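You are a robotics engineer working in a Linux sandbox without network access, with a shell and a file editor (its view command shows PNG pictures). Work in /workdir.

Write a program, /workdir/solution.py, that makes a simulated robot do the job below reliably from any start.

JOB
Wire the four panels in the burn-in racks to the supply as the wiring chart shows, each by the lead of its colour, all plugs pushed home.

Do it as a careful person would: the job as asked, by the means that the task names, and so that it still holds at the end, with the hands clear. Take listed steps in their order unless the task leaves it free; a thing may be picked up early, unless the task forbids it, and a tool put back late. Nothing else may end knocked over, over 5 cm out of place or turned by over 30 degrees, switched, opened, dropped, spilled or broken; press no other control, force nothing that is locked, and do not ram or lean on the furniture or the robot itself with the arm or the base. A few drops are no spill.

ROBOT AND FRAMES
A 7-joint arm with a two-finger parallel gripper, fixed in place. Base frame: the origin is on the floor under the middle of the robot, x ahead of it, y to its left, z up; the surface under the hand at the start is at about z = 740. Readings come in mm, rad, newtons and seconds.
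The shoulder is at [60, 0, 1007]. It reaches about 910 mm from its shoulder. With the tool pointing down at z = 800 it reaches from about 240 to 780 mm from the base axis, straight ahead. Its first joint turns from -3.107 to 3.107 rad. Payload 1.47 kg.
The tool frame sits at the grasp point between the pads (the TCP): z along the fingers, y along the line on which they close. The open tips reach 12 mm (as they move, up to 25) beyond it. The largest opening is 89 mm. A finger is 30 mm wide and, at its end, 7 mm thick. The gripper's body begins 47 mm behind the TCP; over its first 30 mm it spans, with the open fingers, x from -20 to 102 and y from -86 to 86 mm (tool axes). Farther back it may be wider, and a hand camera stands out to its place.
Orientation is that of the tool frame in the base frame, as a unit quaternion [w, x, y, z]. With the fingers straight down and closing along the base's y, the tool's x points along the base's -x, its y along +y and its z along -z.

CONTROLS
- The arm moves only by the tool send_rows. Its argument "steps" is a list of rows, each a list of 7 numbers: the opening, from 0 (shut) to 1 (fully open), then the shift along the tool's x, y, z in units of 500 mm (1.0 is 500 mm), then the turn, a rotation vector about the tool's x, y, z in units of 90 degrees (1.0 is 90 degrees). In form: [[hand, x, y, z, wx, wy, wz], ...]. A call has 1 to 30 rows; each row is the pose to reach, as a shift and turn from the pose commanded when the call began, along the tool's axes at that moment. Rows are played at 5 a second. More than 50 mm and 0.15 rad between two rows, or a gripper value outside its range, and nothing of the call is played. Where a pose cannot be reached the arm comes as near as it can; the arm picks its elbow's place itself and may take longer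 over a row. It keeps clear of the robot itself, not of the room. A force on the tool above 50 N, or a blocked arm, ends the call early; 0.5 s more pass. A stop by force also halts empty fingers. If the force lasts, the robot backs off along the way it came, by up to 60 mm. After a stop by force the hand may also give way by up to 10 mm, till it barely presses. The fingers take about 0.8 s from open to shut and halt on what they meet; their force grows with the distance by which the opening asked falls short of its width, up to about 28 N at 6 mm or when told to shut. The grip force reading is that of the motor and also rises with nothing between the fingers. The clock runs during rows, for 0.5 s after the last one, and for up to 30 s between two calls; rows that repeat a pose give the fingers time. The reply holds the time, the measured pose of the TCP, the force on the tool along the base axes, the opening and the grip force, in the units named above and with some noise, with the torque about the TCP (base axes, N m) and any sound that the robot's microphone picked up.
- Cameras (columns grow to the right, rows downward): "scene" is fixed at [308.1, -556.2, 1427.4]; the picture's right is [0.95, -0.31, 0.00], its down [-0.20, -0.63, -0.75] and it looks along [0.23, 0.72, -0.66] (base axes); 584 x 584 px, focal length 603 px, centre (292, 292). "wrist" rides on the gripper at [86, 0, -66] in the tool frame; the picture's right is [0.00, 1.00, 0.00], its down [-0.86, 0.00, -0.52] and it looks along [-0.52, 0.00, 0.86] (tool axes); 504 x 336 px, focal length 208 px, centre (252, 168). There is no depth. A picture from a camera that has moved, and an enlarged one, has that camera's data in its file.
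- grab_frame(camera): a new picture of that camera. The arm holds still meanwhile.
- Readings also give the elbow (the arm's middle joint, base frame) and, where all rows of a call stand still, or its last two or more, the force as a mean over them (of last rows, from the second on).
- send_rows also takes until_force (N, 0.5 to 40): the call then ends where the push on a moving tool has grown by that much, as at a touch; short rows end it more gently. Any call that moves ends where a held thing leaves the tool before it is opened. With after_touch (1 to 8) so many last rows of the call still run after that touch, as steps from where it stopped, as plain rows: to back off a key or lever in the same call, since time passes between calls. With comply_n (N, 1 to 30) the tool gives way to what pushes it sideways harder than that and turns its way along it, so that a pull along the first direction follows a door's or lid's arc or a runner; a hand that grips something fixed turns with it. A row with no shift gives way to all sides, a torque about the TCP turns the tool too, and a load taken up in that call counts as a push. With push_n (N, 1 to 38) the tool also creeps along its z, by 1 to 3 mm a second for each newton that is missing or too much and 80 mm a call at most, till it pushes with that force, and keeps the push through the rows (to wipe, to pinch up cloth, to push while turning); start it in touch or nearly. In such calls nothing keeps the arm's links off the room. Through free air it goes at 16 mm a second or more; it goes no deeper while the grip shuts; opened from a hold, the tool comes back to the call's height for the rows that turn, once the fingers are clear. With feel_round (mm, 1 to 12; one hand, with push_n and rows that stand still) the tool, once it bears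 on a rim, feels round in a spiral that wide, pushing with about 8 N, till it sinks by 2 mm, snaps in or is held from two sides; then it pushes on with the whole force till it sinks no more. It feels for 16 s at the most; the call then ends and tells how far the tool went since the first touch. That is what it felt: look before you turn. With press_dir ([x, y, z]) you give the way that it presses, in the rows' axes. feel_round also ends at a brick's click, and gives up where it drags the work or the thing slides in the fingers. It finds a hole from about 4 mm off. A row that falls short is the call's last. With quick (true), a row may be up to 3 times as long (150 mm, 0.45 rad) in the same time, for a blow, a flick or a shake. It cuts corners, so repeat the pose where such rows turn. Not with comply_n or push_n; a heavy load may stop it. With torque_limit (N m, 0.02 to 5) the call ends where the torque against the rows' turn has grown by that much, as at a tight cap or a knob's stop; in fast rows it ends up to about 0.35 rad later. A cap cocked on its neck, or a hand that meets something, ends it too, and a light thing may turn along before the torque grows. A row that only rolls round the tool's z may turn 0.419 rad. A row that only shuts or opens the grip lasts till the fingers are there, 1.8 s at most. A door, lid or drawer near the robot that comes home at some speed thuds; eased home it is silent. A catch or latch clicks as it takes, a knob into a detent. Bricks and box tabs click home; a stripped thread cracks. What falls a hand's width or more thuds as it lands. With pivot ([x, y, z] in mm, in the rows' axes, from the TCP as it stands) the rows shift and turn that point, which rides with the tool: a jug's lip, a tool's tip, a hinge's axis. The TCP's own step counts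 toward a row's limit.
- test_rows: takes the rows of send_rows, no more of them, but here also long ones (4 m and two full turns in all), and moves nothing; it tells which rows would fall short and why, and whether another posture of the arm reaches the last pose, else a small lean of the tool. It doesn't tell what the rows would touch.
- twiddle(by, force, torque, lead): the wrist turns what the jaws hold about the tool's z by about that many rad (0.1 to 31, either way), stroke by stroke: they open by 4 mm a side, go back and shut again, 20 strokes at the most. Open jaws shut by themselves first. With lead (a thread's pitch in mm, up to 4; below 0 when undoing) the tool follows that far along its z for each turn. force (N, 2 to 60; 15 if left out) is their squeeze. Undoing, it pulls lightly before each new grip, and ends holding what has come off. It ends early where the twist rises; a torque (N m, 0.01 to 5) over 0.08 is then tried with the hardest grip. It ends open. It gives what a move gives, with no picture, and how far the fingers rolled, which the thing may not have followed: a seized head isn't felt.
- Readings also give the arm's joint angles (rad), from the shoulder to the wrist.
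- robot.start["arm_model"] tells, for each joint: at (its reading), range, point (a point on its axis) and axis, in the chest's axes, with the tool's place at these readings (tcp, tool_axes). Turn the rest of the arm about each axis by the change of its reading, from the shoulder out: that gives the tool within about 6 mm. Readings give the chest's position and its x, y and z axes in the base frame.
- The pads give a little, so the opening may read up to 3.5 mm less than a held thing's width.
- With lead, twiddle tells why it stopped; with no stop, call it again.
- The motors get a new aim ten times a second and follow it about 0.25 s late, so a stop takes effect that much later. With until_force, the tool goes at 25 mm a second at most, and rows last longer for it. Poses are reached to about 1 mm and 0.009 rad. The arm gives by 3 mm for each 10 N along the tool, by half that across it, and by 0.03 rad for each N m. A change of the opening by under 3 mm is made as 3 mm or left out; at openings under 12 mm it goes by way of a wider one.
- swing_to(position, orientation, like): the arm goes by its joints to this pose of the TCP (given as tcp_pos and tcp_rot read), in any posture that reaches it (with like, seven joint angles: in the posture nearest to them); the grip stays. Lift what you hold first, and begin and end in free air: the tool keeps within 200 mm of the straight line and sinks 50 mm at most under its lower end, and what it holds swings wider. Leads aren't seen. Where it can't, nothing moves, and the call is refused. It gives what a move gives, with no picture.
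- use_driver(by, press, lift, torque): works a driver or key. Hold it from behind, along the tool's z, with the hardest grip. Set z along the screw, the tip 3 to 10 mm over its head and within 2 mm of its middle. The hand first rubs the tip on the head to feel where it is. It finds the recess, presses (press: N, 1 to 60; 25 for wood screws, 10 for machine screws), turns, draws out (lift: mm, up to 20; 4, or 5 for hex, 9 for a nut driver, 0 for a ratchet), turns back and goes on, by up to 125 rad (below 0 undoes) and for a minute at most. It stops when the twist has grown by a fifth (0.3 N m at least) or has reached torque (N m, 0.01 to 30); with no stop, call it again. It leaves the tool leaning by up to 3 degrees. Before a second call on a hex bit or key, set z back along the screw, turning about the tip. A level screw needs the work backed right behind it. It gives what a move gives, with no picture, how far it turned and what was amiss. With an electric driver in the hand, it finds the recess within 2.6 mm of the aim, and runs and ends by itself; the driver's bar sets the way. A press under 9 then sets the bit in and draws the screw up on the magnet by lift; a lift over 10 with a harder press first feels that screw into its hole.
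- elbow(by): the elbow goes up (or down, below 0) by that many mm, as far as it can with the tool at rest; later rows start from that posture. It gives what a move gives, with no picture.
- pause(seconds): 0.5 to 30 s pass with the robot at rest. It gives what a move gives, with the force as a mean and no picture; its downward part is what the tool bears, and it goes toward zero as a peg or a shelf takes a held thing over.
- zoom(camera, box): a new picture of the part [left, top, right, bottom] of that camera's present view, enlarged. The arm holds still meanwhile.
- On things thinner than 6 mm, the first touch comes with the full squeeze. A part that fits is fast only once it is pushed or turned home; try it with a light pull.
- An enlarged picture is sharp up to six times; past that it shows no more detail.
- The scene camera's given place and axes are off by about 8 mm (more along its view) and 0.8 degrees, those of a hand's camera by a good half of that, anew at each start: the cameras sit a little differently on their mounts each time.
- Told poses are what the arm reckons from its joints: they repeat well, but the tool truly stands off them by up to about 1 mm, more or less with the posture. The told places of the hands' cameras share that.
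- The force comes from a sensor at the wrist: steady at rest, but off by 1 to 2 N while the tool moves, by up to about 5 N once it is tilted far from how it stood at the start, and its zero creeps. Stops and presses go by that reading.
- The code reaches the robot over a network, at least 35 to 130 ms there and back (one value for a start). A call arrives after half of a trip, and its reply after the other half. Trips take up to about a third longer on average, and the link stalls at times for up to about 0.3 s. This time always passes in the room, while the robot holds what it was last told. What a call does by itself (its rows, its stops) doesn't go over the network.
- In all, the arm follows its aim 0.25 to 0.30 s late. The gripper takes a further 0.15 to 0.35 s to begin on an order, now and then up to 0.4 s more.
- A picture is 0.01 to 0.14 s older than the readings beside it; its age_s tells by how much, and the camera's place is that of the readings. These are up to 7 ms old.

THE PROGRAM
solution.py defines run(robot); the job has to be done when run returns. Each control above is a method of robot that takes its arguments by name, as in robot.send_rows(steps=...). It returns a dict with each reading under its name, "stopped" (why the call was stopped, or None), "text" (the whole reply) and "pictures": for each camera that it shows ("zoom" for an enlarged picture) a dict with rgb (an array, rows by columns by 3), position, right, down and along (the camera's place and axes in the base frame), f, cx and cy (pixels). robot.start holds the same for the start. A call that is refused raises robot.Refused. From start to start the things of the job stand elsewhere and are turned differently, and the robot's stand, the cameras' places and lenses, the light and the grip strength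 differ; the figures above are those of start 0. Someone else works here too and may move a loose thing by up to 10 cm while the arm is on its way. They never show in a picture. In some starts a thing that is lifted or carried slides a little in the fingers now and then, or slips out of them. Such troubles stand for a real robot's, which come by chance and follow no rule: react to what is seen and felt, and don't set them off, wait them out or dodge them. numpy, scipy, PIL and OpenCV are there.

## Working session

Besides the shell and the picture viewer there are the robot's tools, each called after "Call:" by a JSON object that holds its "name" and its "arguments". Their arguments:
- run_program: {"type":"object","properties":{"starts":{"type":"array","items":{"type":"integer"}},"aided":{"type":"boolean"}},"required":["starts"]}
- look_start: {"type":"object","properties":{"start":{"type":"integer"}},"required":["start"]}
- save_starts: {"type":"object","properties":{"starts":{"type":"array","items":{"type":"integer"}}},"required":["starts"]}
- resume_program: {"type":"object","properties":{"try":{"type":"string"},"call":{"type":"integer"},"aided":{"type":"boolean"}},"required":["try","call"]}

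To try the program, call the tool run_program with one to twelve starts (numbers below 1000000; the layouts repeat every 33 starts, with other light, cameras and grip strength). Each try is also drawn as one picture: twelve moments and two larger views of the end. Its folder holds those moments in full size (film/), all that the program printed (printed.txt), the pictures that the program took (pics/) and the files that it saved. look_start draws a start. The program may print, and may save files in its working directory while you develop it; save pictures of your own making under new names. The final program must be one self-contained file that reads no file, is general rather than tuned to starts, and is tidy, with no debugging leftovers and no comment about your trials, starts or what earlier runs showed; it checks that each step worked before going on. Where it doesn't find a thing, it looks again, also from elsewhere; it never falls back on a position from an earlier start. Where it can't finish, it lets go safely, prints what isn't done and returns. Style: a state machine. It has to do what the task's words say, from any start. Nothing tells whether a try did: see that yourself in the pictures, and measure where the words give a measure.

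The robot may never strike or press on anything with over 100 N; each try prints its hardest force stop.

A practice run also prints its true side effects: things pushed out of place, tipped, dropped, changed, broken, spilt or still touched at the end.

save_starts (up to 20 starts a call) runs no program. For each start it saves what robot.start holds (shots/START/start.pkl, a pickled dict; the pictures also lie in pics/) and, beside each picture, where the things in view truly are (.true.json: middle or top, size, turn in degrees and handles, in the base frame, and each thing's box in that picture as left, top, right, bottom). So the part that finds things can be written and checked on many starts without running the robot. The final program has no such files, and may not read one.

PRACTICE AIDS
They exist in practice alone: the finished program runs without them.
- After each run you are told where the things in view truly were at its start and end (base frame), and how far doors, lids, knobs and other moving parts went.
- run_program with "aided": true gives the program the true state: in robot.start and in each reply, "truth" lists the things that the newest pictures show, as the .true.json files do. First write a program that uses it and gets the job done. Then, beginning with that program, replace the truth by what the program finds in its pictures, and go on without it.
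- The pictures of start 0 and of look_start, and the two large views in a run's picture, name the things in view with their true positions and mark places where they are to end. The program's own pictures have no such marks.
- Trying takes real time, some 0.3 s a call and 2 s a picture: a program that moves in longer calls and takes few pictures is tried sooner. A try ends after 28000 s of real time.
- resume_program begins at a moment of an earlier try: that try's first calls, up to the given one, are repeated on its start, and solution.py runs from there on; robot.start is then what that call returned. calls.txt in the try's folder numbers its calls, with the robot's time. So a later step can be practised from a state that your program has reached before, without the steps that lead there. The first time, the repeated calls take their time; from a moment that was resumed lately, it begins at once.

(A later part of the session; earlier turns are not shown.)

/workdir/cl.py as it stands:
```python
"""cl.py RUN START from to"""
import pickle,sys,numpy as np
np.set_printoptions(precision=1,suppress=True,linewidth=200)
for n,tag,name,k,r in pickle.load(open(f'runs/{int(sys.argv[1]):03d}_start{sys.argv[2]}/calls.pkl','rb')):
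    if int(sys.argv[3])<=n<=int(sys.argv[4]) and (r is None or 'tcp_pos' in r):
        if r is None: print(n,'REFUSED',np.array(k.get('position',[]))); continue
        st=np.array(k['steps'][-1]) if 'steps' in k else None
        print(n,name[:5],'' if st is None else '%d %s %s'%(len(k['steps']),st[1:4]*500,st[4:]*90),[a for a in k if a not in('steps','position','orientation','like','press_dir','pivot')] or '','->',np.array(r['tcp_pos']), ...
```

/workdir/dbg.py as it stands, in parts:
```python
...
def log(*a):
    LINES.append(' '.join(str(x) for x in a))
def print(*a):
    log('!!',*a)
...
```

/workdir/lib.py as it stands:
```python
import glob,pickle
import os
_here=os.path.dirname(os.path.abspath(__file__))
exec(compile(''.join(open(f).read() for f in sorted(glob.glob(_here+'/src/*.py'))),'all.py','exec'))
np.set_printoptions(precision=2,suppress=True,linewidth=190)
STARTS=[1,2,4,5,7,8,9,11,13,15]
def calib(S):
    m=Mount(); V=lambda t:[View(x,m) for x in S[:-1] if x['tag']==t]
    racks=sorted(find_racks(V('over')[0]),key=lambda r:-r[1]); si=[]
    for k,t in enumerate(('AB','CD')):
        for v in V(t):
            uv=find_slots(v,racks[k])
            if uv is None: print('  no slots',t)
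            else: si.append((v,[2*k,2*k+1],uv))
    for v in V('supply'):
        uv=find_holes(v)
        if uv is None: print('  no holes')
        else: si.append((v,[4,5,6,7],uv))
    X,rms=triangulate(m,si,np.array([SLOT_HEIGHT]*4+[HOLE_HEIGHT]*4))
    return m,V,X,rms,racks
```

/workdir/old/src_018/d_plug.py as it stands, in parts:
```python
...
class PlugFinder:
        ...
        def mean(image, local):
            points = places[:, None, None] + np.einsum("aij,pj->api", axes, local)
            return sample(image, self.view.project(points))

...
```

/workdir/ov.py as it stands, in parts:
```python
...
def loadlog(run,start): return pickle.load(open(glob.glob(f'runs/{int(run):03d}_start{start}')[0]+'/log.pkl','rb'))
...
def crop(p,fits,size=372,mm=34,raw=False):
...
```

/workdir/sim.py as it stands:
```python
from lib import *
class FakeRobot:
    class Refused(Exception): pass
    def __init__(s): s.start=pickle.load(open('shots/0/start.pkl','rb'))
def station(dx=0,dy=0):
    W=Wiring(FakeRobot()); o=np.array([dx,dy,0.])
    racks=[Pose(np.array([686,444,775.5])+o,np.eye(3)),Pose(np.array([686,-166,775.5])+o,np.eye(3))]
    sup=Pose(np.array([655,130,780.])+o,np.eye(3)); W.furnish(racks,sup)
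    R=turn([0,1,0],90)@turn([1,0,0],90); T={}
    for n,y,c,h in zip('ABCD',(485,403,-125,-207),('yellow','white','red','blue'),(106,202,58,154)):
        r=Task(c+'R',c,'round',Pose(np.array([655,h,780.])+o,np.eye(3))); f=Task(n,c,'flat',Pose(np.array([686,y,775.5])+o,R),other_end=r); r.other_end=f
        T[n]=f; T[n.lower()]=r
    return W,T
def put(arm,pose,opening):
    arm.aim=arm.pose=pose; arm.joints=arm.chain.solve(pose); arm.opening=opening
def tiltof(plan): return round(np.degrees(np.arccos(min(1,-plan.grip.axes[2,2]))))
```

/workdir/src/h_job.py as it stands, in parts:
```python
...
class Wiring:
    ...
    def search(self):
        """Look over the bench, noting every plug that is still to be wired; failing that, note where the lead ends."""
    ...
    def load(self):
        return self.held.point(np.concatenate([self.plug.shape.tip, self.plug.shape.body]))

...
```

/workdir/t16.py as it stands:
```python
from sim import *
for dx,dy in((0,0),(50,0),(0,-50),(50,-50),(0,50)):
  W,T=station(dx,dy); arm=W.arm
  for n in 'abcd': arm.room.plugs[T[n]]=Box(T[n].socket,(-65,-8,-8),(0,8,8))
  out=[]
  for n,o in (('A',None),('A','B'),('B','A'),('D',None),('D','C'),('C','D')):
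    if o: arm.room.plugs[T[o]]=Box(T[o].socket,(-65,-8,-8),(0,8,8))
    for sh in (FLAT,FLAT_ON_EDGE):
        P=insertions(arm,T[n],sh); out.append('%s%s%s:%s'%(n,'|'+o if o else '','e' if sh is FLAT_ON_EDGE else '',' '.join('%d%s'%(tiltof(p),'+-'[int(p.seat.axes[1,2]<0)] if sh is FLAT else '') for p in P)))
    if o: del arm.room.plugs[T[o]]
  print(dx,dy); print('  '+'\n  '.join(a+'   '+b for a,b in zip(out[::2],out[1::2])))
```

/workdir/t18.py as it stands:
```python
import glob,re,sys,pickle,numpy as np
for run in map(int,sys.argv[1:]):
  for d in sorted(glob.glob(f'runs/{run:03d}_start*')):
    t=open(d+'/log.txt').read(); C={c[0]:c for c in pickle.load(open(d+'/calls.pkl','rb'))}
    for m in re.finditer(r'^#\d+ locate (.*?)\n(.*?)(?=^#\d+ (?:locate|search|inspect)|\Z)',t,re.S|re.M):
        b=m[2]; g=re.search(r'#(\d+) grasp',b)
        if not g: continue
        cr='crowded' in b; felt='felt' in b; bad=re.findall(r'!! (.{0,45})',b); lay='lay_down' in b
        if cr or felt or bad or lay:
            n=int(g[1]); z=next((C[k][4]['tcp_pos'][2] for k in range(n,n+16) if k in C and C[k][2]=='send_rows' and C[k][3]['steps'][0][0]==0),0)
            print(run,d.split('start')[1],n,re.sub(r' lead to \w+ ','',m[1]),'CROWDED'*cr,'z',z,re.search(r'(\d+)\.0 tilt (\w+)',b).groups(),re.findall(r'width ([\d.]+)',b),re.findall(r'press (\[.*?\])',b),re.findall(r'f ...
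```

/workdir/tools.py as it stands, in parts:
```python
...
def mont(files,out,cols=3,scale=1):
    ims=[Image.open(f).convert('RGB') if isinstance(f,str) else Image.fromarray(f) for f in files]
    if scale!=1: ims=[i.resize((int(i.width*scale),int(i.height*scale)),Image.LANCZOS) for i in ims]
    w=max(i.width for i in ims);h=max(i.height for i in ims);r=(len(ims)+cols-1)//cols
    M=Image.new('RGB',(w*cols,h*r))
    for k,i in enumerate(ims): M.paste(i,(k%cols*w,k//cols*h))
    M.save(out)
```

View /workdir/start0/pics/000_scene.png

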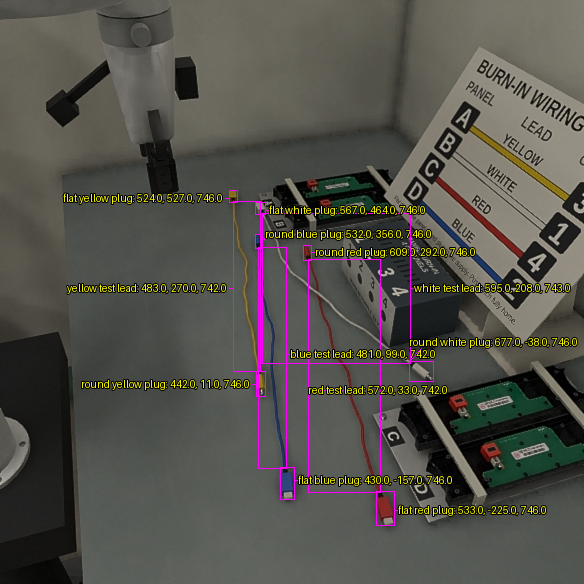

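View /workdir/runs/027_start5/film.png

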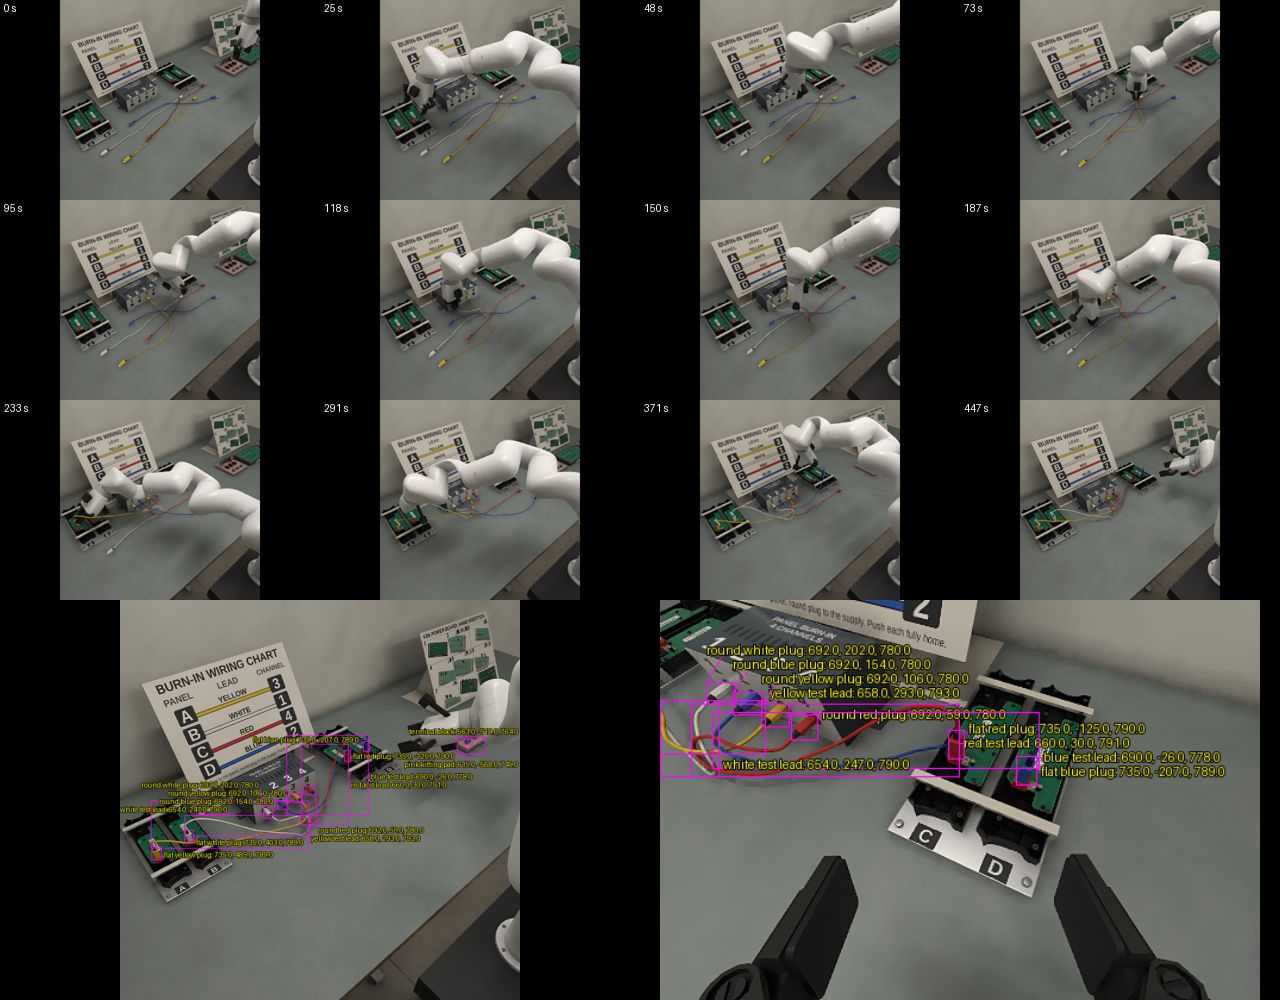

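```bash
cd /workdir && cat tools.py | head -40; cat runs/027_start5/printed.txt; sed -n '/^#3[0-9][0-9]/,$p' runs/027_start0/log.txt | head -80
```

```text
import pickle,json,numpy as np,glob,os
from PIL import Image
def ray(p,u,v):
    return np.array(p['along'])+np.array(p['right'])*(u-p['cx'])/p['f']+np.array(p['down'])*(v-p['cy'])/p['f']
def bp(p,u,v,z):
    r=ray(p,u,v); o=np.array(p['position']); return o+r*(z-o[2])/r[2]
def proj(p,X):
    d=np.asarray(X,float)-np.array(p['position']); z=d@np.array(p['along'])
    return np.stack([p['cx']+p['f']*(d@np.array(p['right']))/z,p['cy']+p['f']*(d@np.array(p['down']))/z],-1)
def load(f):
    p=json.load(open(f[:-4]+'.json')); p['rgb']=np.array(Image.open(f).convert('RGB'))
    for k in('position','right','down','along'): p[k]=np.array(p[k])
    return p
def tri(obs):
    A=np.zeros((3,3));b=np.zeros(3)
    for p,u,v in obs:
        r=ray(p,u,v);r/=np.linalg.norm(r);M=np.eye(3)-np.outer(r,r);A+=M;b+=M@p['position']
    return np.linalg.solve(A,b)
def mont(files,out,cols=3,scale=1):
    ims=[Image.open(f).convert('RGB') if isinstance(f,str) else Image.fromarray(f) for f in files]
    if scale!=1: ims=[i.resize((int(i.width*scale),int(i.height*scale)),Image.LANCZOS) for i in ims]
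    w=max(i.width for i in ims);h=max(i.height for i in ims);r=(len(ims)+cols-1)//cols
    M=Image.new('RGB',(w*cols,h*r))
    for k,i in enumerate(ims): M.paste(i,(k%cols*w,k//cols*h))
    M.save(out)
done 8 fails [0, 0, 0, 0, 0, 0, 0, 0] calls 364 clock 447.0 cpu 17
#309 release 
#311 search white lead to panel B
#343 tow white lead to panel B
   pinch [593.5 331.9 765.9] plug [680.2 408.7 740. ]
   to [420.  251.9 768. ] [518.8 311.4 746. ]
   pinched 2.9 [593.7 332.5 765.1] 27.9
#360 search white lead to panel B
#365 locate white lead to panel B
      fit#370 flat 15.0 0.55 1.00 [ 0.2  0.  -2.1] [ 0.5 -0.4  0.1]
      fit#370 flat 12.0 0.43 1.00 [-0.   0.9 -0.2] [-16.5   0.7   1.9]
   at [478.6 345.3 746. ] yaw -10 ([476.0, 345.0, 746.0], -128.0) 15.0 tilt 55
#371 grasp 
      fit#375 flat 15.0 0.57 1.00 [ 0.7 -0.3  0. ] [ 0.  -0.  -0.1]
      fit#379 flat 15.0 0.38 0.63 [ 1.2 -0.  -3. ] [-0.   2.3 -0.3]
   width 14.7
#379 carry 
      fit#385 flat 15.0 0.38 0.00 [-0.  -0.2  5.3] [-0.   5.4  0.7]
#385 insert 
      press [-5.5  0.2  0.4] [-0.3  0.   0. ] []
      felt [-2.6 -1.   0.3] [0.8 0.7 1.1] []
      press2 [ 0.9 -1.1  0.1] [0.8 0.9 1. ] ['snap']
#405 release 
#407 locate red lead to panel C
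      fit#414 flat 15.0 0.47 1.00 [-0.5  0.2 -1.8] [ 1.9  0.1 -0.1]
      fit#414 flat 12.0 0.40 1.00 [-0.2  0.6 -0.7] [-10.7  -5.9   1.7]
   at [ 514.1 -181.7  746. ] yaw -105 ([513.0, -180.0, 746.0], -158.0) 15.0 tilt 65
#415 grasp 
      fit#424 flat 15.0 0.46 1.00 [-0.  -0.5 -0. ] [ 0.  -0.  -0.3]
      fit#428 flat 15.0 0.43 1.00 [ 1.1  0.6 -3.7] [ 0.  -3.2 -0.1]
   width 15.2
#428 carry 
      fit#434 flat 15.0 0.47 0.70 [ 2.9 -0.9 -6.5] [ -0.  -10.5   0.2]
#434 insert 
      press [-0.3  1.   0.7] [-0.  -0.3 -0. ] ['snap']
#446 release 
      #448 heard pop  [0.1, 0.5, -1.2]
#448 inspect 
      fit#453 round 12.0 0.56 1.00 [ 0.2 -0.2  0.4] [-0.4  0.4  0.1]
      fit#453 round 12.0 0.56 1.00 [ 4.3 -0.2  0.2] [-1.8  1.  -0.1]
      fit#453 round 12.0 0.56 1.00 [ 8.3 -0.2  0.2] [-0.7  1.5  0. ]
      seen 0.5615105628967285 True
   out yellow lead to channel 3 -0.257829905913606 [642.0, 106.0, 780.0]
      fit#455 round 12.0 0.58 1.00 [ 0.2 -1.2 -0. ] [-3.8 -1.6  0. ]
      fit#455 round 12.0 0.58 1.00 [ 4.2 -1.1 -0.2] [ 4.3 -0.9  0.3]
      fit#455 round 12.0 0.58 1.00 [ 8.2 -1.1 -0.2] [ 3.7 -1.3  0.3]
      seen 0.5848596096038818 True
   out white lead to channel 1 -0.21504652455461878 [642.0, 202.0, 780.0]
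      fit#457 round 12.0 0.51 1.00 [0.5 0.  0.2] [ 1.2  0.7 -0.3]
      fit#457 round 12.0 0.52 1.00 [4.4 0.  0.3] [ 1.6  1.5 -0.2]
      fit#457 round 12.0 0.51 1.00 [ 8.4 -0.1  0.4] [-2.   1.1 -0.4]
      seen 0.5161731839179993 True
   out red lead to channel 4 -0.42803544053145026 [642.0, 58.0, 781.0]
      fit#459 round 12.0 0.47 0.99 [0.5 0.2 0.3] [-2.1  0.6 -0.6]
      fit#459 round 12.0 0.48 0.99 [4.5 0.2 0.2] [-2.8  1.  -0.5]
      fit#459 round 12.0 0.47 0.99 [8.5 0.2 0.2] [-2.6  0.7 -0.5]
      seen 0.47570687532424927 True
   out blue lead to channel 2 -0.5217986790487141 [642.0, 154.0, 780.0]
      fit#464 flat 15.0 0.50 1.00 [-1.8  0.3  0.5] [-2.2  2.4 -0.8]
      fit#464 flat 15.0 0.50 1.00 [2.2 0.2 0.6] [-2.2  2.6 -0.3]
      fit#464 flat 15.0 0.49 1.00 [5.9 0.1 0.7] [-2.3  2.4 -0.7]
      seen 0.4960632026195526 True
   out yellow lead to panel A 1.8324650805129747 [686.0, 485.0, 790.0]
      fit#466 flat 15.0 0.45 0.57 [-1.3 -0.   0.3] [-1.2  1.6  0.5]
      fit#466 flat 15.0 0.46 0.57 [ 2.6 -0.3  0.6] [0.9 1.1 0.6]
      fit#466 flat 15.0 0.44 0.59 [ 6.1 -0.1  0.6] [ 1.   1.1 -1.5]
      seen 0.46037134528160095 False
      fit#471 flat 15.0 0.58 0.00 [ 1.3 -0.1  0.1] [ 0.3  0.3 -0.5]
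      fit#471 flat 15.0 0.58 0.00 [ 5.1 -0.2  0.3] [ 0.7  0.4 -0.4]
      fit#471 flat 15.0 0.58 0.00 [ 8.9 -0.2  0.4] [ 0.7  0.5 -0.4]
      seen 0.5786561965942383 False
      fit#478 flat 15.0 0.48 0.75 [-0.6 -0.  -0.1] [-1.3  0.9 -0.2]
      fit#478 flat 15.0 0.48 0.75 [ 3.3 -0.1 -0.1] [-1.   0.4  1.1]
      fit#478 flat 15.0 0.49 0.75 [ 7.7 -0.  -0.1] [-1.5  0.1  1.2]
      seen 0.4890892803668976 True
   out white lead to panel B 0.29078130812922603 [686.0, 403.0, 789.0]
      fit#484 flat 15.0 0.27 0.00 [ 0.3 -0.2  0.6] [ 6.8 -2.4 -2.8]
      fit#484 flat 15.0 0.27 0.00 [2.5 0.1 0.4] [ 5.1 -2.   2.2]
      fit#484 flat 15.0 0.26 0.00 [ 5.5 -0.1 -0. ] [ 5.8 -3.  -1.4]
      seen 0.2746199667453766 False
      fit#489 flat 15.0 0.29 0.00 [ 2.4 -0.4 -0.4] [ 2.3 -5.9 -0.5]
```

```bash
cd /workdir && python t16.py; nproc; free -g | head -2
```

```text
0 0
  A:55- 60- 50- 45- 40- 35- 30-   Ae:55 60 50 65 45 40 35 30
  A|B:60-   A|Be:55 60 50 65 45 40 35 30
  B|A:55- 60- 50- 65- 45- 40- 35- 30-   B|Ae:55 60 50 65 45 40 35 30
  D:55+ 60+ 50+ 65+ 45+ 40+ 35+ 30+ 60- 65-   De:55 60 50 65 45 40 35 30
  D|C:60+ 65+ 60- 65-   D|Ce:55 60 50 65 45 40 35 30
  C|D:65+ 60- 65-   C|De:55 60 50 65 45 40 35
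50 0
  A:35- 30-   Ae:55 50 45 40 35 30
  A|B:   A|Be:55 50 45 40 35 30
  B|A:55- 50- 45- 40- 35- 30-   B|Ae:55 60 50 65 45 40 35 30
  D:55+ 60+ 50+ 65+ 45+ 40+ 35+ 30+   De:55 60 50 65 45 40 35 30
  D|C:60+ 65+   D|Ce:55 60 50 65 45 40 35 30
  C|D:65+ 65-   C|De:55 60 50 65 45 40
0 -50
  A:55- 60- 50- 65- 45- 40- 35- 30-   Ae:55 60 50 65 45 40 35 30
  A|B:60- 65-   A|Be:55 60 50 65 45 40 35 30
  B|A:55- 60- 50- 65- 45- 40- 35- 30-   B|Ae:55 60 50 65 45 40 35 30
  D:55+ 60+ 50+ 65+ 45+ 40+ 35+ 30+   De:55 60 50 65 45 40 35 30
  D|C:60+ 65+   D|Ce:55 60 50 65 45 40 35 30
  C|D:65+ 60- 65-   C|De:55 60 50 65 45 40 35 30
50 -50
  A:45- 40- 35- 30-   Ae:55 60 50 65 45 40 35 30
  A|B:   A|Be:55 60 50 65 45 40 35 30
  B|A:55- 60- 50- 65- 45- 40- 35- 30-   B|Ae:55 60 50 65 45 40 35 30
  D:55+ 60+ 50+ 65+ 45+ 40+ 35+ 30+   De:55 60 50 65 45 40 35 30
  D|C:60+ 65+   D|Ce:55 60 50 65 45 40 35 30
  C|D:65+   C|De:55 60 50 65 45 40 35 30
0 50
  A:45- 40- 35- 30-   Ae:55 50 45 40 35 30
  A|B:   A|Be:55 50 45 40 35 30
  B|A:55- 60- 50- 65- 45- 40- 35- 30-   B|Ae:55 60 50 65 45 40 35 30
  D:55+ 60+ 50+ 65+ 45+ 40+ 35+ 30+ 55- 60- 50- 65-   De:55 60 50 65 45 40 35 30
  D|C:60+ 65+ 55- 60- 50- 65-   D|Ce:55 60 50 65 45 40 35 30
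  C|D:65+ 60- 65-   C|De:55 60 50 65 45 40
2
               total        used        free      shared  buff/cache   available
Mem:               3           0           3           0           0           3
```

```bash
cd /workdir && python - <<'P'
from ov import *
L=loadlog(27,0)
print([(p['n'],p['tag']) for p in L if 425<p['n']<500])
P
ls runs/027_start0/pics | head -5; ls runs/027_start0/pics | wc -l
```

```text
[(428, 'grasp'), (434, 'carry'), (453, 'inspect'), (455, 'inspect'), (457, 'inspect'), (459, 'inspect'), (464, 'inspect'), (466, 'inspect'), (471, 'inspect'), (478, 'inspect'), (484, 'inspect'), (489, 'inspect'), (496, 'inspect'), (499, 'inspect')]
000_scene.json
000_scene.png
000_wrist.json
000_wrist.png
005_wrist.json
280
```

```bash
cd /workdir && for d in $(ls -d runs/0*_start* | awk -F_ '!s[$1]++'); do echo -n "$d: "; grep -hE "self.tasks = .*(rounds|flats)|def choose" -A1 $d/solution.py | grep -E 'tasks =|"""' | tr '\n' ' ' | cut -c1-230; echo; done; ls old
```

```text
runs/002_start1: 
runs/003_start0: 
runs/004_start0: 
runs/005_start0: 
runs/006_start0: 
runs/007_start0: 
runs/008_start0: 
runs/009_start0: 
runs/010_start1: 
runs/011_start0:         self.tasks = rounds + [flats[k] for k in (0, 1, 3, 2)]         """The supply's ends first; in each rack the outer panel first, as the hand leans over the inner one.""" 

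runs/012_start5:         self.tasks = rounds + [flats[k] for k in (0, 1, 3, 2)]         """The supply's ends first; in each rack the outer panel first, as the hand leans over the inner one.""" 

runs/013_start5:         self.tasks = rounds + [flats[k] for k in (0, 1, 3, 2)]         """The supply's ends first; in each rack the outer panel first, as the hand leans over the inner one.""" 

runs/014_start5:         self.tasks = rounds + [flats[k] for k in (0, 1, 3, 2)]         """The supply's ends first; in each rack the outer panel first, as the hand leans over the inner one.""" 

runs/015_start5:         self.tasks = rounds + [flats[k] for k in (0, 1, 3, 2)]         """The supply's ends first; in each rack the outer panel first, as the hand leans over the inner one.""" 

runs/016_start5:         self.tasks = rounds + [flats[k] for k in (0, 1, 3, 2)]         """The supply's ends first; in each rack the outer panel first, as the hand leans over the inner one.""" 

runs/017_start0:         self.tasks = rounds + [flats[k] for k in (0, 1, 3, 2)]         """The supply's ends first; in each rack the outer panel first, as the hand leans over the inner one.""" 

runs/018_start0:         self.tasks = rounds + [flats[k] for k in (0, 1, 3, 2)]         """The supply's ends first; in each rack the outer panel first, as the hand leans over the inner one.""" 

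runs/019_start0:         self.tasks = rounds + [flats[k] for k in (0, 1, 3, 2)]         """The supply's ends first; in each rack the outer panel first, as the hand leans over the inner one.""" 

runs/020_start1:         self.tasks = rounds + [flats[k] for k in (0, 1, 3, 2)]         """The supply's ends first; in each rack the outer panel first, as the hand leans over the inner one.""" 

runs/021_start1:         self.tasks = rounds + [flats[k] for k in (0, 1, 3, 2)]         """The supply's ends first; in each rack the outer panel first, as the hand leans over the inner one.""" 

runs/022_start0:         self.tasks = rounds + [flats[k] for k in (0, 1, 3, 2)]         """The supply's ends first; in each rack the outer panel first, as the hand leans over the inner one.""" 

runs/023_start0: 
runs/024_start2: 
runs/025_start2: 
runs/026_start0:         self.tasks = rounds + [flats[k] for k in (0, 1, 3, 2)]         """The supply's ends first; in each rack the outer panel first, as the hand leans over the inner one.""" 

runs/027_start0:         self.tasks = rounds + [flats[k] for k in (0, 1, 3, 2)]         """The supply's ends first; in each rack the outer panel first, as the hand leans over the inner one.""" 

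src_018
src_022
src_027grep: runs/002_start1/solution.py: No such file or directory
```

```bash
cd /workdir && python - <<'P'
import json,glob
for s in range(20):
    T={}
    for f in glob.glob(f'shots/{s}/pics/*.true.json'):
        t=json.load(open(f)); t=t['things'] if isinstance(t,dict) else t
        for x in t: T[x['name']]=x
    print(s,' '.join('%s%s(%d,%d)'%(k[0],c[0].upper(),*T[f'{k} {c} plug']['centre'][:2]) if f'{k} {c} plug' in T else '%s%s?'%(k[0],c[0].upper()) for c in('yellow','white','red','blue') for k in('flat','round')))
P
```

```text
0 fY(524,527) rY(442,11) fW(567,464) rW(677,-38) fR(533,-225) rR(609,292) fB(430,-157) rB(532,356)
1 fY(495,376) rY(495,-147) fW(567,356) rW(554,-167) fR(464,-150) rR(386,368) fB(498,-312) rB(623,195)
2 fY(462,439) rY(497,-79) fW(550,443) rW(559,-80) fR(447,-223) rR(430,300) fB(518,-155) rB(542,344)
3 fY(395,370) rY(466,-143) fW(515,581) rW(622,69) fR(437,-52) rR(439,471) fB(522,-180) rB(578,339)
4 fY(494,326) rY(471,-195) fW(565,476) rW(585,-46) fR(543,-266) rR(454,247) fB(550,-95) rB(517,425)
5 fY(467,389) rY(551,-125) fW(558,448) rW(611,-71) fR(601,-254) rR(496,252) fB(485,-215) rB(625,266)
6 fY(427,469) rY(504,-48) fW(515,505) rW(603,-11) fR(486,-212) rR(398,304) fB(538,-163) rB(523,360)
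7 fY(525,487) rY(410,-17) fW(525,416) rW(554,-106) fR(466,-212) rR(460,307) fB(534,-223) rB(587,297)
8 fY(497,541) rY(614,33) fW(565,431) rW(563,-89) fR(478,-169) rR(443,353) fB(542,-216) rB(585,305)
9 fY(526,466) rY(444,-50) fW(567,426) rW(597,-96) fR(455,-284) rR(593,216) fB(518,-232) rB(508,288)
10 fY(483,483) rY(581,-29) fW(538,422) rW(556,-94) fR(451,-90) rR(416,432) fB(534,-211) rB(582,307)
11 fY(487,479) rY(435,-42) fW(531,479) rW(644,-32) fR(376,-113) rR(460,403) fB(490,-169) rB(519,353)
12 fY(582,251) rY(467,-257) fW(523,445) rW(553,-72) fR(463,-180) rR(389,337) fB(529,-291) rB(522,228)
13 fY(458,485) rY(594,-2) fW(567,289) rW(523,-233) fR(454,-100) rR(423,415) fB(493,-160) rB(446,353)
14 fY(533,526) rY(594,13) fW(533,420) rW(542,-103) fR(537,-247) rR(587,265) fB(495,-204) rB(526,318)
15 fY(509,420) rY(618,-92) fW(510,330) rW(550,-191) fR(399,-149) rR(436,373) fB(498,-175) rB(477,347)
16 fY(510,428) rY(503,-95) fW(556,500) rW(594,-21) fR(474,-202) rR(460,321) fB(511,-255) rB(631,253)
17 fY(507,512) rY(583,-5) fW(561,398) rW(550,-122) fR(423,-186) rR(413,337) fB(522,-220) rB(635,290)
18 fY(517,499) rY(581,-19) fW(544,409) rW(489,-108) fR(529,-245) rR(432,268) fB(474,-170) rB(506,339)
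19 fY(475,444) rY(486,-79) fW(532,523) rW(596,4) fR(428,-208) rR(428,310) fB(500,-228) rB(579,289)
```

```bash
cd /workdir && python t18.py 27 | cut -c1-220; python cl.py 27 0 236 262
```

```text
27 0 52 yellow3 CROWDED z 769.4 ('12', '0') ['12.1'] ['[-1.1 -0.3  1. ]'] []  
27 0 113 red4 CROWDED z 769.5 ('12', '0') ['12.1'] ['[-0.9 -0.3  0.7]'] []  
27 0 224 whiteB  z 766.8 ('15', '55') ['15.2'] ['[-6.8  0.7  0.4]'] ['[-6.8 -6.6 -5.1]']  ['insert: the plug did not snap in; it stayed 6']
27 0 371 whiteB  z 767.1 ('15', '55') ['14.7'] ['[-5.5  0.2  0.4]'] ['[-2.6 -1.   0.3]']  
27 0 607 blueD  z 772.5 ('12', '40') ['12.1'] ['[-6.1 -0.7  0.6]'] ['[-5.6  0.8 11.2]'] LAY ['insert: the plug did not snap in; it stayed 4']
27 0 670 blueD  z 769.0 ('12', '60') ['12.1'] [] []  ['CAP']
27 1 173 blue2  z 766.1 ('12', 'None') ['12.0'] [] [] LAY 
27 1 194 blue2 CROWDED z 773.1 ('12', '0') ['11.5'] ['[-0.4 -0.  -0.6]'] []  
27 1 352 redC  z 765.8 ('15', 'None') ['14.7'] [] [] LAY 
27 11 114 red4 CROWDED z 769.9 ('12', '0') ['12.0'] [] []  ['carry: a move ended early: the held thing lef']
27 11 134 blue2 CROWDED z 770.1 ('12', '0') ['11.7'] ['[ 1.4 -0.2 -0.1]'] []  
27 11 174 red4 CROWDED z 769.7 ('12', '0') ['12.0'] [] []  ['carry: a move ended early: the held thing lef']
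27 11 230 yellowA CROWDED z 771.2 ('15', '55') ['15.3'] ['[ 0.7  1.4 -0.2]'] []  
27 11 342 redC  z 766.2 ('15', 'None') ['15.3'] [] [] LAY 
27 11 363 redC  z 764.8 ('15', '65') ['15.3'] ['[-7.7  0.1  0.3]'] ['[-4.7 -0.7 -1.8]']  
27 2 50 yellow3 CROWDED z 770.0 ('12', '0') ['11.8'] ['[-0.9  0.3  0.4]'] []  
27 2 112 red4 CROWDED z 769.6 ('12', '0') ['11.8'] ['[-1.9 -0.2  1.1]'] []  
27 2 143 blue2 CROWDED z 769.8 ('12', '0') ['11.8'] ['[-1.9 -0.1  0.9]'] []  
27 2 265 blueD  z 768.2 ('15', '45') ['15.2'] ['[-5.2 -0.8  0.8]'] ['[-2.   0.9  0.8]']  
27 2 306 redC  z 765.9 ('15', 'None') ['15.2'] [] [] LAY 
27 2 329 redC  z 764.4 ('15', '65') ['14.8'] ['[-6.   0.8  0.8]'] ['[-0.   1.7  0.4]']  
27 4 246 blueD CROWDED z 769.0 ('15', '65') ['15.0'] ['[-1.9  0.7  0.9]'] []  
27 4 314 redC  z 770.3 ('12', '35') ['11.9'] ['[-8.7 -0.  -0.6]'] ['[-4.9 -1.6 -0.3]']  
27 4 366 whiteB CROWDED z 778.0 ('15', '40') ['14.7'] ['[1.3 0.5 1.3]'] []  ['release: a lead holds the hand back']
27 5 81 white1 CROWDED z 769.9 ('12', '0') ['11.6'] ['[0.3 0.4 0. ]'] []  
27 8 126 white1 CROWDED z 775.2 ('12', '0') ['0.0'] [] []  ['grasp: the fingers closed to 0.0 mm']
27 8 177 white1 CROWDED z 775.4 ('12', '0') ['0.0'] [] []  ['grasp: the fingers closed to 0.0 mm']
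27 8 197 blue2 CROWDED z 774.9 ('12', '0') ['3.3'] [] []  ['grasp: the fingers closed to 3.3 mm']
27 8 216 white1 CROWDED z 775.4 ('12', '0') ['0.0'] [] []  ['grasp: the fingers closed to 0.0 mm']
27 8 262 white1 CROWDED z 769.6 ('12', '0') ['11.6'] ['[-0.6 -0.8 -0.3]'] []  
27 8 294 blue2 CROWDED z 769.9 ('12', '0') ['11.6'] [] []  ['carry: a move ended early: the held thing lef']
27 8 491 blueD CROWDED z 772.5 ('12', '40') ['11.9'] ['[-0.1  0.5 -0.2]'] []  
27 8 532 redC  z 766.1 ('15', 'None') ['14.9'] [] [] LAY 
27 8 557 redC  z 764.7 ('15', '65') ['14.9'] ['[-7.2  0.1  0.9]'] ['[-4.3  0.3 -0.8]']  
27 9 108 red4 CROWDED z 769.5 ('12', '0') ['11.6'] ['[-0.1 -0.8  0.5]'] []  
27 9 140 blue2 CROWDED z 769.8 ('12', '0') ['11.6'] ['[ 0.3 -0.9  0.4]'] []  
27 9 181 yellowA  z 766.3 ('15', '60') ['14.8'] ['[ 4.7 -0.7  7.8]'] ['[ 5.   2.3 19.2]']  ['insert: the plug did not snap in; it stayed -']
236 send_ 4 [ 32.8   0.  -22.9] [0. 0. 0.]  -> [543.  426.4 807. ] [-3.9 -2.6  0. ] 15.2  
238 swing   -> [542.1 427.  832.1] [-3.7 -2.5  0.3] 15.2  
239 swing   -> [574.4 416.  828. ] [-3.2 -2.2 -0.1] 15.2  
240 swing   -> [610.  405.5 826.3] [-2.4 -1.8  0.1] 15.2  
241 swing   -> [647.6 394.4 828.1] [-1.9 -1.5  0.5] 15.2  
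242 swing   -> [686.8 383.6 832.8] [-1.8 -0.7  0.2] 15.2  
244 send_ 3 [12.6  0.  18. ] [0. 0. 0.]  -> [686.9 383.2 810.8] [-1.7 -0.6  0.5] 15.2  
245 send_ 1 [ 1.2 -0.1  1.6] [0. 0. 0.]  -> [687.  383.5 808.7] [-1.8 -0.7  0.6] 15.2  
246 send_ 1 [ 1.4 -0.   1.5] [0. 0. 0.]  -> [686.8 383.6 806.7] [-1.6 -0.6  0.5] 15.2  
247 send_ 1 [ 1.5 -0.1  1.4] [0. 0. 0.]  -> [687.5 382.6 805.2] [-1.7 -0.7  0.4] 15.2  
248 send_ 1 [0.9 0.3 1.8] [0. 0. 0.]  -> [687.4 382.7 804.9] [-0.8 -1.   2.9] 15.2  
249 send_ 1 [0.9 0.3 1.8] [0. 0. 0.]  -> [687.4 382.7 804.9] [-2.1 -2.1  5.4] 15.2  
250 send_ 1 [2.4 0.1 2.6] [0. 0. 0.]  -> [687.5 382.6 804.8] [-4.3 -4.   9.3] 15.2  
251 send_ 1 [3.  0.9 2.2] [0. 0. 0.]  -> [687.4 382.5 804.7] [-4.6 -2.6 12.7] 15.2  
252 send_ 1 [2.6 1.  2.5] [0. 0. 0.]  -> [687.6 382.2 804.5] [-5.4 -3.8 16.2] 15.2  
253 send_ 1 [2.9 1.3 2.2] [0. 0. 0.]  -> [687.4 382.1 804.4] [-4.1 -2.1 19. ] 15.2  
254 send_ 1 [2.4 0.8 2.6] [0. 0. 0.]  -> [687.3 381.9 804.2] [-3.  -1.1 21.2] 15.2  
255 send_ 1 [2.2 0.5 2.8] [0. 0. 0.]  -> [687.3 381.9 804.2] [-5.3 -2.6 25.3] 15.2  
256 send_ 1 [2.6 1.3 2.5] [0. 0. 0.]  -> [687.2 381.7 804. ] [-5.8 -2.5 29.2] 15.2  
257 send_ 1 [-18.9  -6.5 -20.3] [0. 0. 0.]  -> [687.7 382.6 804.8] [-1.6 -0.5  2.7] 15.2  
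258 send_ 3 [0. 0. 0.] [0. 0. 0.] ['push_n', 'feel_round'] -> [680.1 388.2 804.9] [-1.7 -4.1  7.3] 14.7  
259 send_ 1 [3.  0.  2.2] [0. 0. 0.]  -> [680.1 388.  804.7] [-1.8 -3.   9.8] 14.7  
260 send_ 1 [2.7 0.1 2.4] [0. 0. 0.]  -> [680.2 387.9 804.6] [-5.4 -4.9 14.6] 14.7  
261 send_ 1 [3.2 1.3 2. ] [0. 0. 0.]  -> [680.  387.8 804.5] [-3.7 -2.8 17.4] 14.7  
262 send_ 1 [2.6 0.7 2.4] [0. 0. 0.]  -> [680.  387.7 804.4] [-5.  -3.2 21.2] 14.7  
```

```bash
cd /workdir && cat > t19.py <<'P'
import glob,re,sys,numpy as np,collections
np.set_printoptions(precision=1,suppress=True,linewidth=200)
R=collections.defaultdict(list)
for run in map(int,sys.argv[1:]):
  for d in sorted(glob.glob(f'runs/{run:03d}_start*')):
    try: t=open(d+'/log.txt').read()
    except: continue
    for m in re.finditer(r'^#\d+ locate (.*?)\n(.*?)(?=^#\d+ (?:locate|search|inspect)|\Z)',t,re.S|re.M):
        b=m[2]; p=re.findall(r'(press2?|felt) \[(.*?)\] \[(.*?)\] (\[.*?\])',b); w=re.search(r'(\d+)\.0 tilt (\w+)',b)
        if not p or not w: continue
        ok=[x for x in p if 'snap' in x[3]]
        key=(m[1][-1] if 'panel' in m[1] else 'round',w[1])
        R[key].append((run,d.split('start')[1],w[2],'first' if ok and ok[0] is p[0] else 'felt' if ok else 'FAIL',np.array(p[-1][1].split(),float)))
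for k,v in sorted(R.items()):
    a=np.array([x[4] for x in v if x[3]!='FAIL']); print(k,len(v),collections.Counter(x[3] for x in v),a.mean(0) if len(a) else '',a.std(0) if len(a) else '')
    if k[0]!='round': print('     ',' '.join('%d/%s:%s%s%s'%(x[0],x[1],x[2],x[3][:2],x[4][1:]) for x in v if x[3]!='first'))
P
python t19.py 18 19 20 21 22 26 27
```

```text
('A', '15') 14 Counter({'first': 12, 'felt': 1, 'FAIL': 1}) [ 0.5 -0.3 -0.1] [0.6 0.8 0.3]
      22/0:55fe[-1.5  0.5] 27/9:60FA[ 1.4 19.7]
('B', '12') 4 Counter({'first': 3, 'felt': 1}) [-0.2 -0.1  0.4] [0.5 0.4 1.6]
      22/2:60fe[0.3 2.4]
('B', '15') 9 Counter({'first': 7, 'FAIL': 1, 'felt': 1}) [ 0.9 -0.3  0. ] [0.3 0.7 0.5]
      27/0:55FA[-6.8 -4.9] 27/0:55fe[-1.1  0.1]
('C', '12') 3 Counter({'first': 2, 'felt': 1}) [-1.1 -0.5  0.4] [1.2 1.  0.9]
      27/4:35fe[-1.8 -0.1]
('C', '15') 10 Counter({'first': 6, 'felt': 4}) [-0.2  0.4  0. ] [0.5 0.7 0.7]
      22/2:65fe[1.2 1.1] 27/11:65fe[-0.8 -1.4] 27/2:65fe[1.7 0.4] 27/8:65fe[ 0.3 -0.7]
('D', '12') 5 Counter({'first': 3, 'FAIL': 2}) [-0.3  0.1  0.8] [0.3 0.7 0.8]
      22/2:45FA[-0.5  2.1] 27/0:40FA[ 0.8 11.4]
('D', '15') 11 Counter({'first': 8, 'felt': 2, 'FAIL': 1}) [0.6 0.3 0.3] [1.  0.6 0.5]
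      22/2:45fe[1.1 0.7] 22/7:55FA[-0.3 -0.2] 27/2:45fe[1.3 0.7]
('round', '12') 57 Counter({'first': 56, 'FAIL': 1}) [-0.6 -0.1  0.4] [0.9 0.5 0.5]
```

```bash
cd /workdir && python - <<'P'
from ov import *
ims=[]
for s in (0,2,5,9):
    for p in loadlog(27,s):
        if p['tag']=='carry' and 'panel' in p['task']:
            im=crop(p,None,size=318,raw=True); cv2.putText(im,'%d %s'%(s,p['task'][-1]),(60,16),0,0.5,(0,255,255)); ims.append(im)
mont(ims[:16],'v/a.png',4)
P
```

```text
(no output)
```

View /workdir/v/a.png

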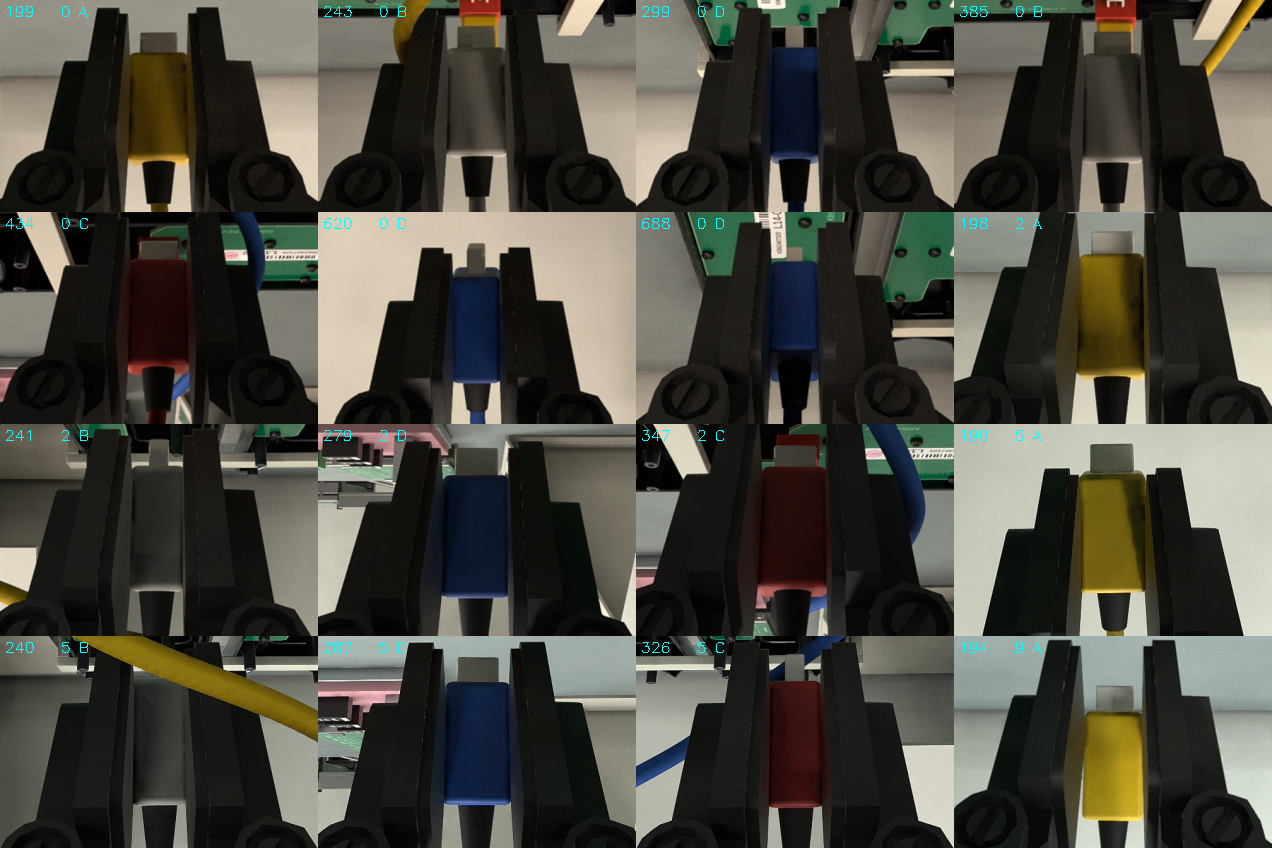

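```bash
cd /workdir && cat > t20.py <<'P'
import glob,re,sys,pickle,numpy as np
np.set_printoptions(precision=1,suppress=True,linewidth=220)
for run in map(int,sys.argv[2:]):
  for d in sorted(glob.glob(f'runs/{run:03d}_start*')):
    t=open(d+'/log.txt').read(); C=pickle.load(open(d+'/calls.pkl','rb'))
    for m in re.finditer(r'^#\d+ locate (.*?)\n(.*?)(?=^#\d+ (?:locate|search|inspect)|\Z)',t,re.S|re.M):
        g=re.search(r'#(\d+) insert',m[2]); p=re.search(r'press \[(.*?)\]',m[2])
        if not g or not p or ('panel' in m[1])!=(sys.argv[1]=='flat'): continue
        cs=[c for c in C if c[0]>int(g[1]) and c[1]=='insert' and c[4]]; cs=[c for k,c in enumerate(cs) if c[0]==cs[0][0]+k]
        k=next((i for i,c in enumerate(cs) if 'feel_round' in c[3]),len(cs)); cs=cs[:k]
        ax,sg=(2,-1) if sys.argv[1]=='flat' else (0,1)
        home=sg*cs[-1][4]['tcp_pos'][ax]-float(p[1].split()[0]); f0=cs[0][4]['wrist_force'][ax]
        print(d.split('start')[1],m[1][-1],' '.join('%.1f:%.0f%s'%(sg*c[4]['tcp_pos'][ax]-home,-sg*(c[4]['wrist_force'][ax]-f0),'S' if c[4].get('heard') else '') for c in cs[3:]))
P
python t20.py flat 27; python t20.py round 27 | head -8
```

```text
0 A -7.6:1 -6.6:2 -6.1:5 -6.0:8 -5.6:10 -5.5:14 -5.2:16 -5.1:21 1.1:16S 0.7:1
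0 B -7.2:-0 -6.9:2 -6.9:5 -6.8:9 -6.7:12 -6.5:16 -6.4:18 -6.2:21 -6.2:25 -6.0:29 -6.8:2
0 D -7.6:2 -6.5:4 -6.0:8 -6.0:11 -5.9:15 -0.5:11S -0.7:3
0 B -7.3:0 -6.0:2 -5.7:4 -5.7:8 -5.6:12 -5.4:15 -5.3:19 -5.2:21 -5.1:24 -4.9:28 -5.5:2
0 C -7.6:1 -7.3:3 -7.0:6 -6.9:10 -6.8:15 -6.6:18 -6.4:23 -5.7:28 -0.3:-8S
0 D -7.5:0 -6.4:2 -6.3:6 -6.3:9 -6.2:16 -6.1:17 -5.7:22 -5.6:26 -6.1:2
1 A -7.4:0 -6.7:2 -5.6:4 -5.3:6 -5.2:11 -4.9:14 -4.6:17 0.5:13S 0.2:1
1 B -7.4:1 -6.5:3 -5.4:5 -5.2:9 -5.0:12 -4.6:15 -2.1:15 1.2:15S 0.8:1
1 D -7.1:0 -6.2:2 -5.3:5 -5.2:8 -5.0:14 -4.9:16 -4.8:21 -4.5:24 1.5:20S 0.6:1
1 C -7.4:0 -6.4:2 -5.9:4 -5.6:9 -5.5:14 -5.0:18 0.3:12S 0.2:2
11 A -7.3:1 -6.3:2 -5.3:4 -4.9:7 -4.4:10 -3.0:11 -2.2:14 1.1:14S 0.7:2
11 B -7.1:0 -6.3:2 -5.5:3 -5.1:4 -4.1:8 -3.1:11 -2.4:12 1.3:14S 1.0:-0
11 D -7.5:1 -6.2:3 -5.8:4 -4.9:8 -4.7:14 -4.6:17 0.5:14S 0.4:2
11 C -7.7:1 -7.7:4 -7.7:8 -7.6:13 -7.5:18 -7.4:22 -7.3:26 -7.7:1
2 A -7.2:-0 -6.7:3 -6.3:4 -6.2:7 -5.9:11 -5.8:14 -5.6:19 -5.4:20 0.6:17S 0.1:0
2 B -7.5:0 -6.6:3 -5.8:4 -5.7:9 -5.5:12 -5.3:16 -4.9:19 0.9:13S 0.5:1
2 D -6.9:0 -5.7:0 -4.8:3 -5.2:7 -5.1:10 -4.9:15 -4.8:18 -4.7:22 -4.7:27 -5.2:3
2 C -6.9:-0 -6.1:2 -6.1:5 -6.1:11 -6.0:14 -5.9:18 -5.8:23 -5.7:25 -6.0:1
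4 A -7.0:0 -6.1:1 -5.1:3 -4.6:4 -4.3:8 -4.3:12 -4.1:14 -3.6:17 1.7:14S 1.3:0
4 D -8.7:2 -7.6:4 -7.3:8 -7.2:13 -6.5:16 -1.6:12S -1.9:0
4 C -8.9:3 -8.8:6 -8.6:9 -8.5:15 -8.2:18 -8.1:22 -7.7:26 -8.7:2
4 B -7.6:0 -6.6:2 -5.6:3 -5.1:6 -4.7:9 -4.5:13 -3.9:16 1.8:13S 1.3:2
5 A -7.4:1 -6.9:2 -6.1:4 -5.4:7 -5.2:10 -4.9:12 -4.8:16 -4.4:18 -4.4:20 -1.7:22 1.1:23S 0.4:2
5 B -7.8:1 -7.2:2 -6.5:3 -5.5:6 -4.9:9 -3.9:10 -3.2:13 0.1:1S 0.0:1
5 D -7.3:0 -6.3:3 -5.4:4 -4.9:7 -3.3:9 -2.8:12 1.2:12S 1.0:1
5 C -7.3:0 -6.5:2 -5.5:3 -5.0:5 -4.1:9 -3.8:12 -2.2:15 0.7:14S 0.5:1
8 A -6.9:-0 -5.8:1 -5.3:2 -4.4:4 -3.6:7 -3.1:10 -3.1:12 -2.1:13 2.3:14S 1.9:1
8 D -7.3:2 -6.3:4 -5.6:7 -5.3:11 -4.5:17 0.3:12S -0.1:1
8 C -7.5:0 -7.4:3 -7.3:6 -7.3:10 -7.2:15 -7.1:18 -7.0:24 -6.9:27 -7.2:1
9 A -7.0:-0 -4.7:0 -3.2:1 -3.1:3 -3.1:5 -2.9:8 -2.7:12 -2.6:14 -2.2:16 0.4:19 0.8:21 5.3:21 5.3:24 5.4:27 4.7:1
9 D -8.3:1 -7.5:4 -7.3:7 -7.2:12 -7.1:16 -6.7:18 -6.2:23 0.2:18S -0.2:0
9 C -8.0:2 -6.9:4 -6.8:8 -6.6:12 -6.5:16 -6.2:19 -6.0:24 -5.7:26 -1.4:-5S
0 3 -10.8:4 -8.6:6 -6.4:9 -5.1:14 -0.9:9S -1.1:3
0 1 -10.3:2 -9.8:6 -7.5:7 -5.3:11 -4.4:14 -0.6:12S -0.9:0
0 4 -10.3:3 -9.9:7 -7.5:7 -5.4:10 -1.0:7S -0.9:0
0 2 -10.1:1 -8.9:3 -7.3:5 -5.4:8 -4.5:12 0.0:8S -0.3:1
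1 3 -11.2:3 -10.1:5 -8.1:8 -6.6:14 -2.3:9S -2.6:3
1 1 -10.1:-0 -9.0:3 -8.1:6 -5.9:9 -4.7:13 -0.4:8S -0.6:-0
1 4 -10.7:1 -9.2:3 -8.4:6 -6.4:10 -2.3:7S -2.1:0
1 2 -10.5:-0 -9.3:2 -7.3:5 -6.0:6 -4.4:11 -0.1:8S -0.4:1
```

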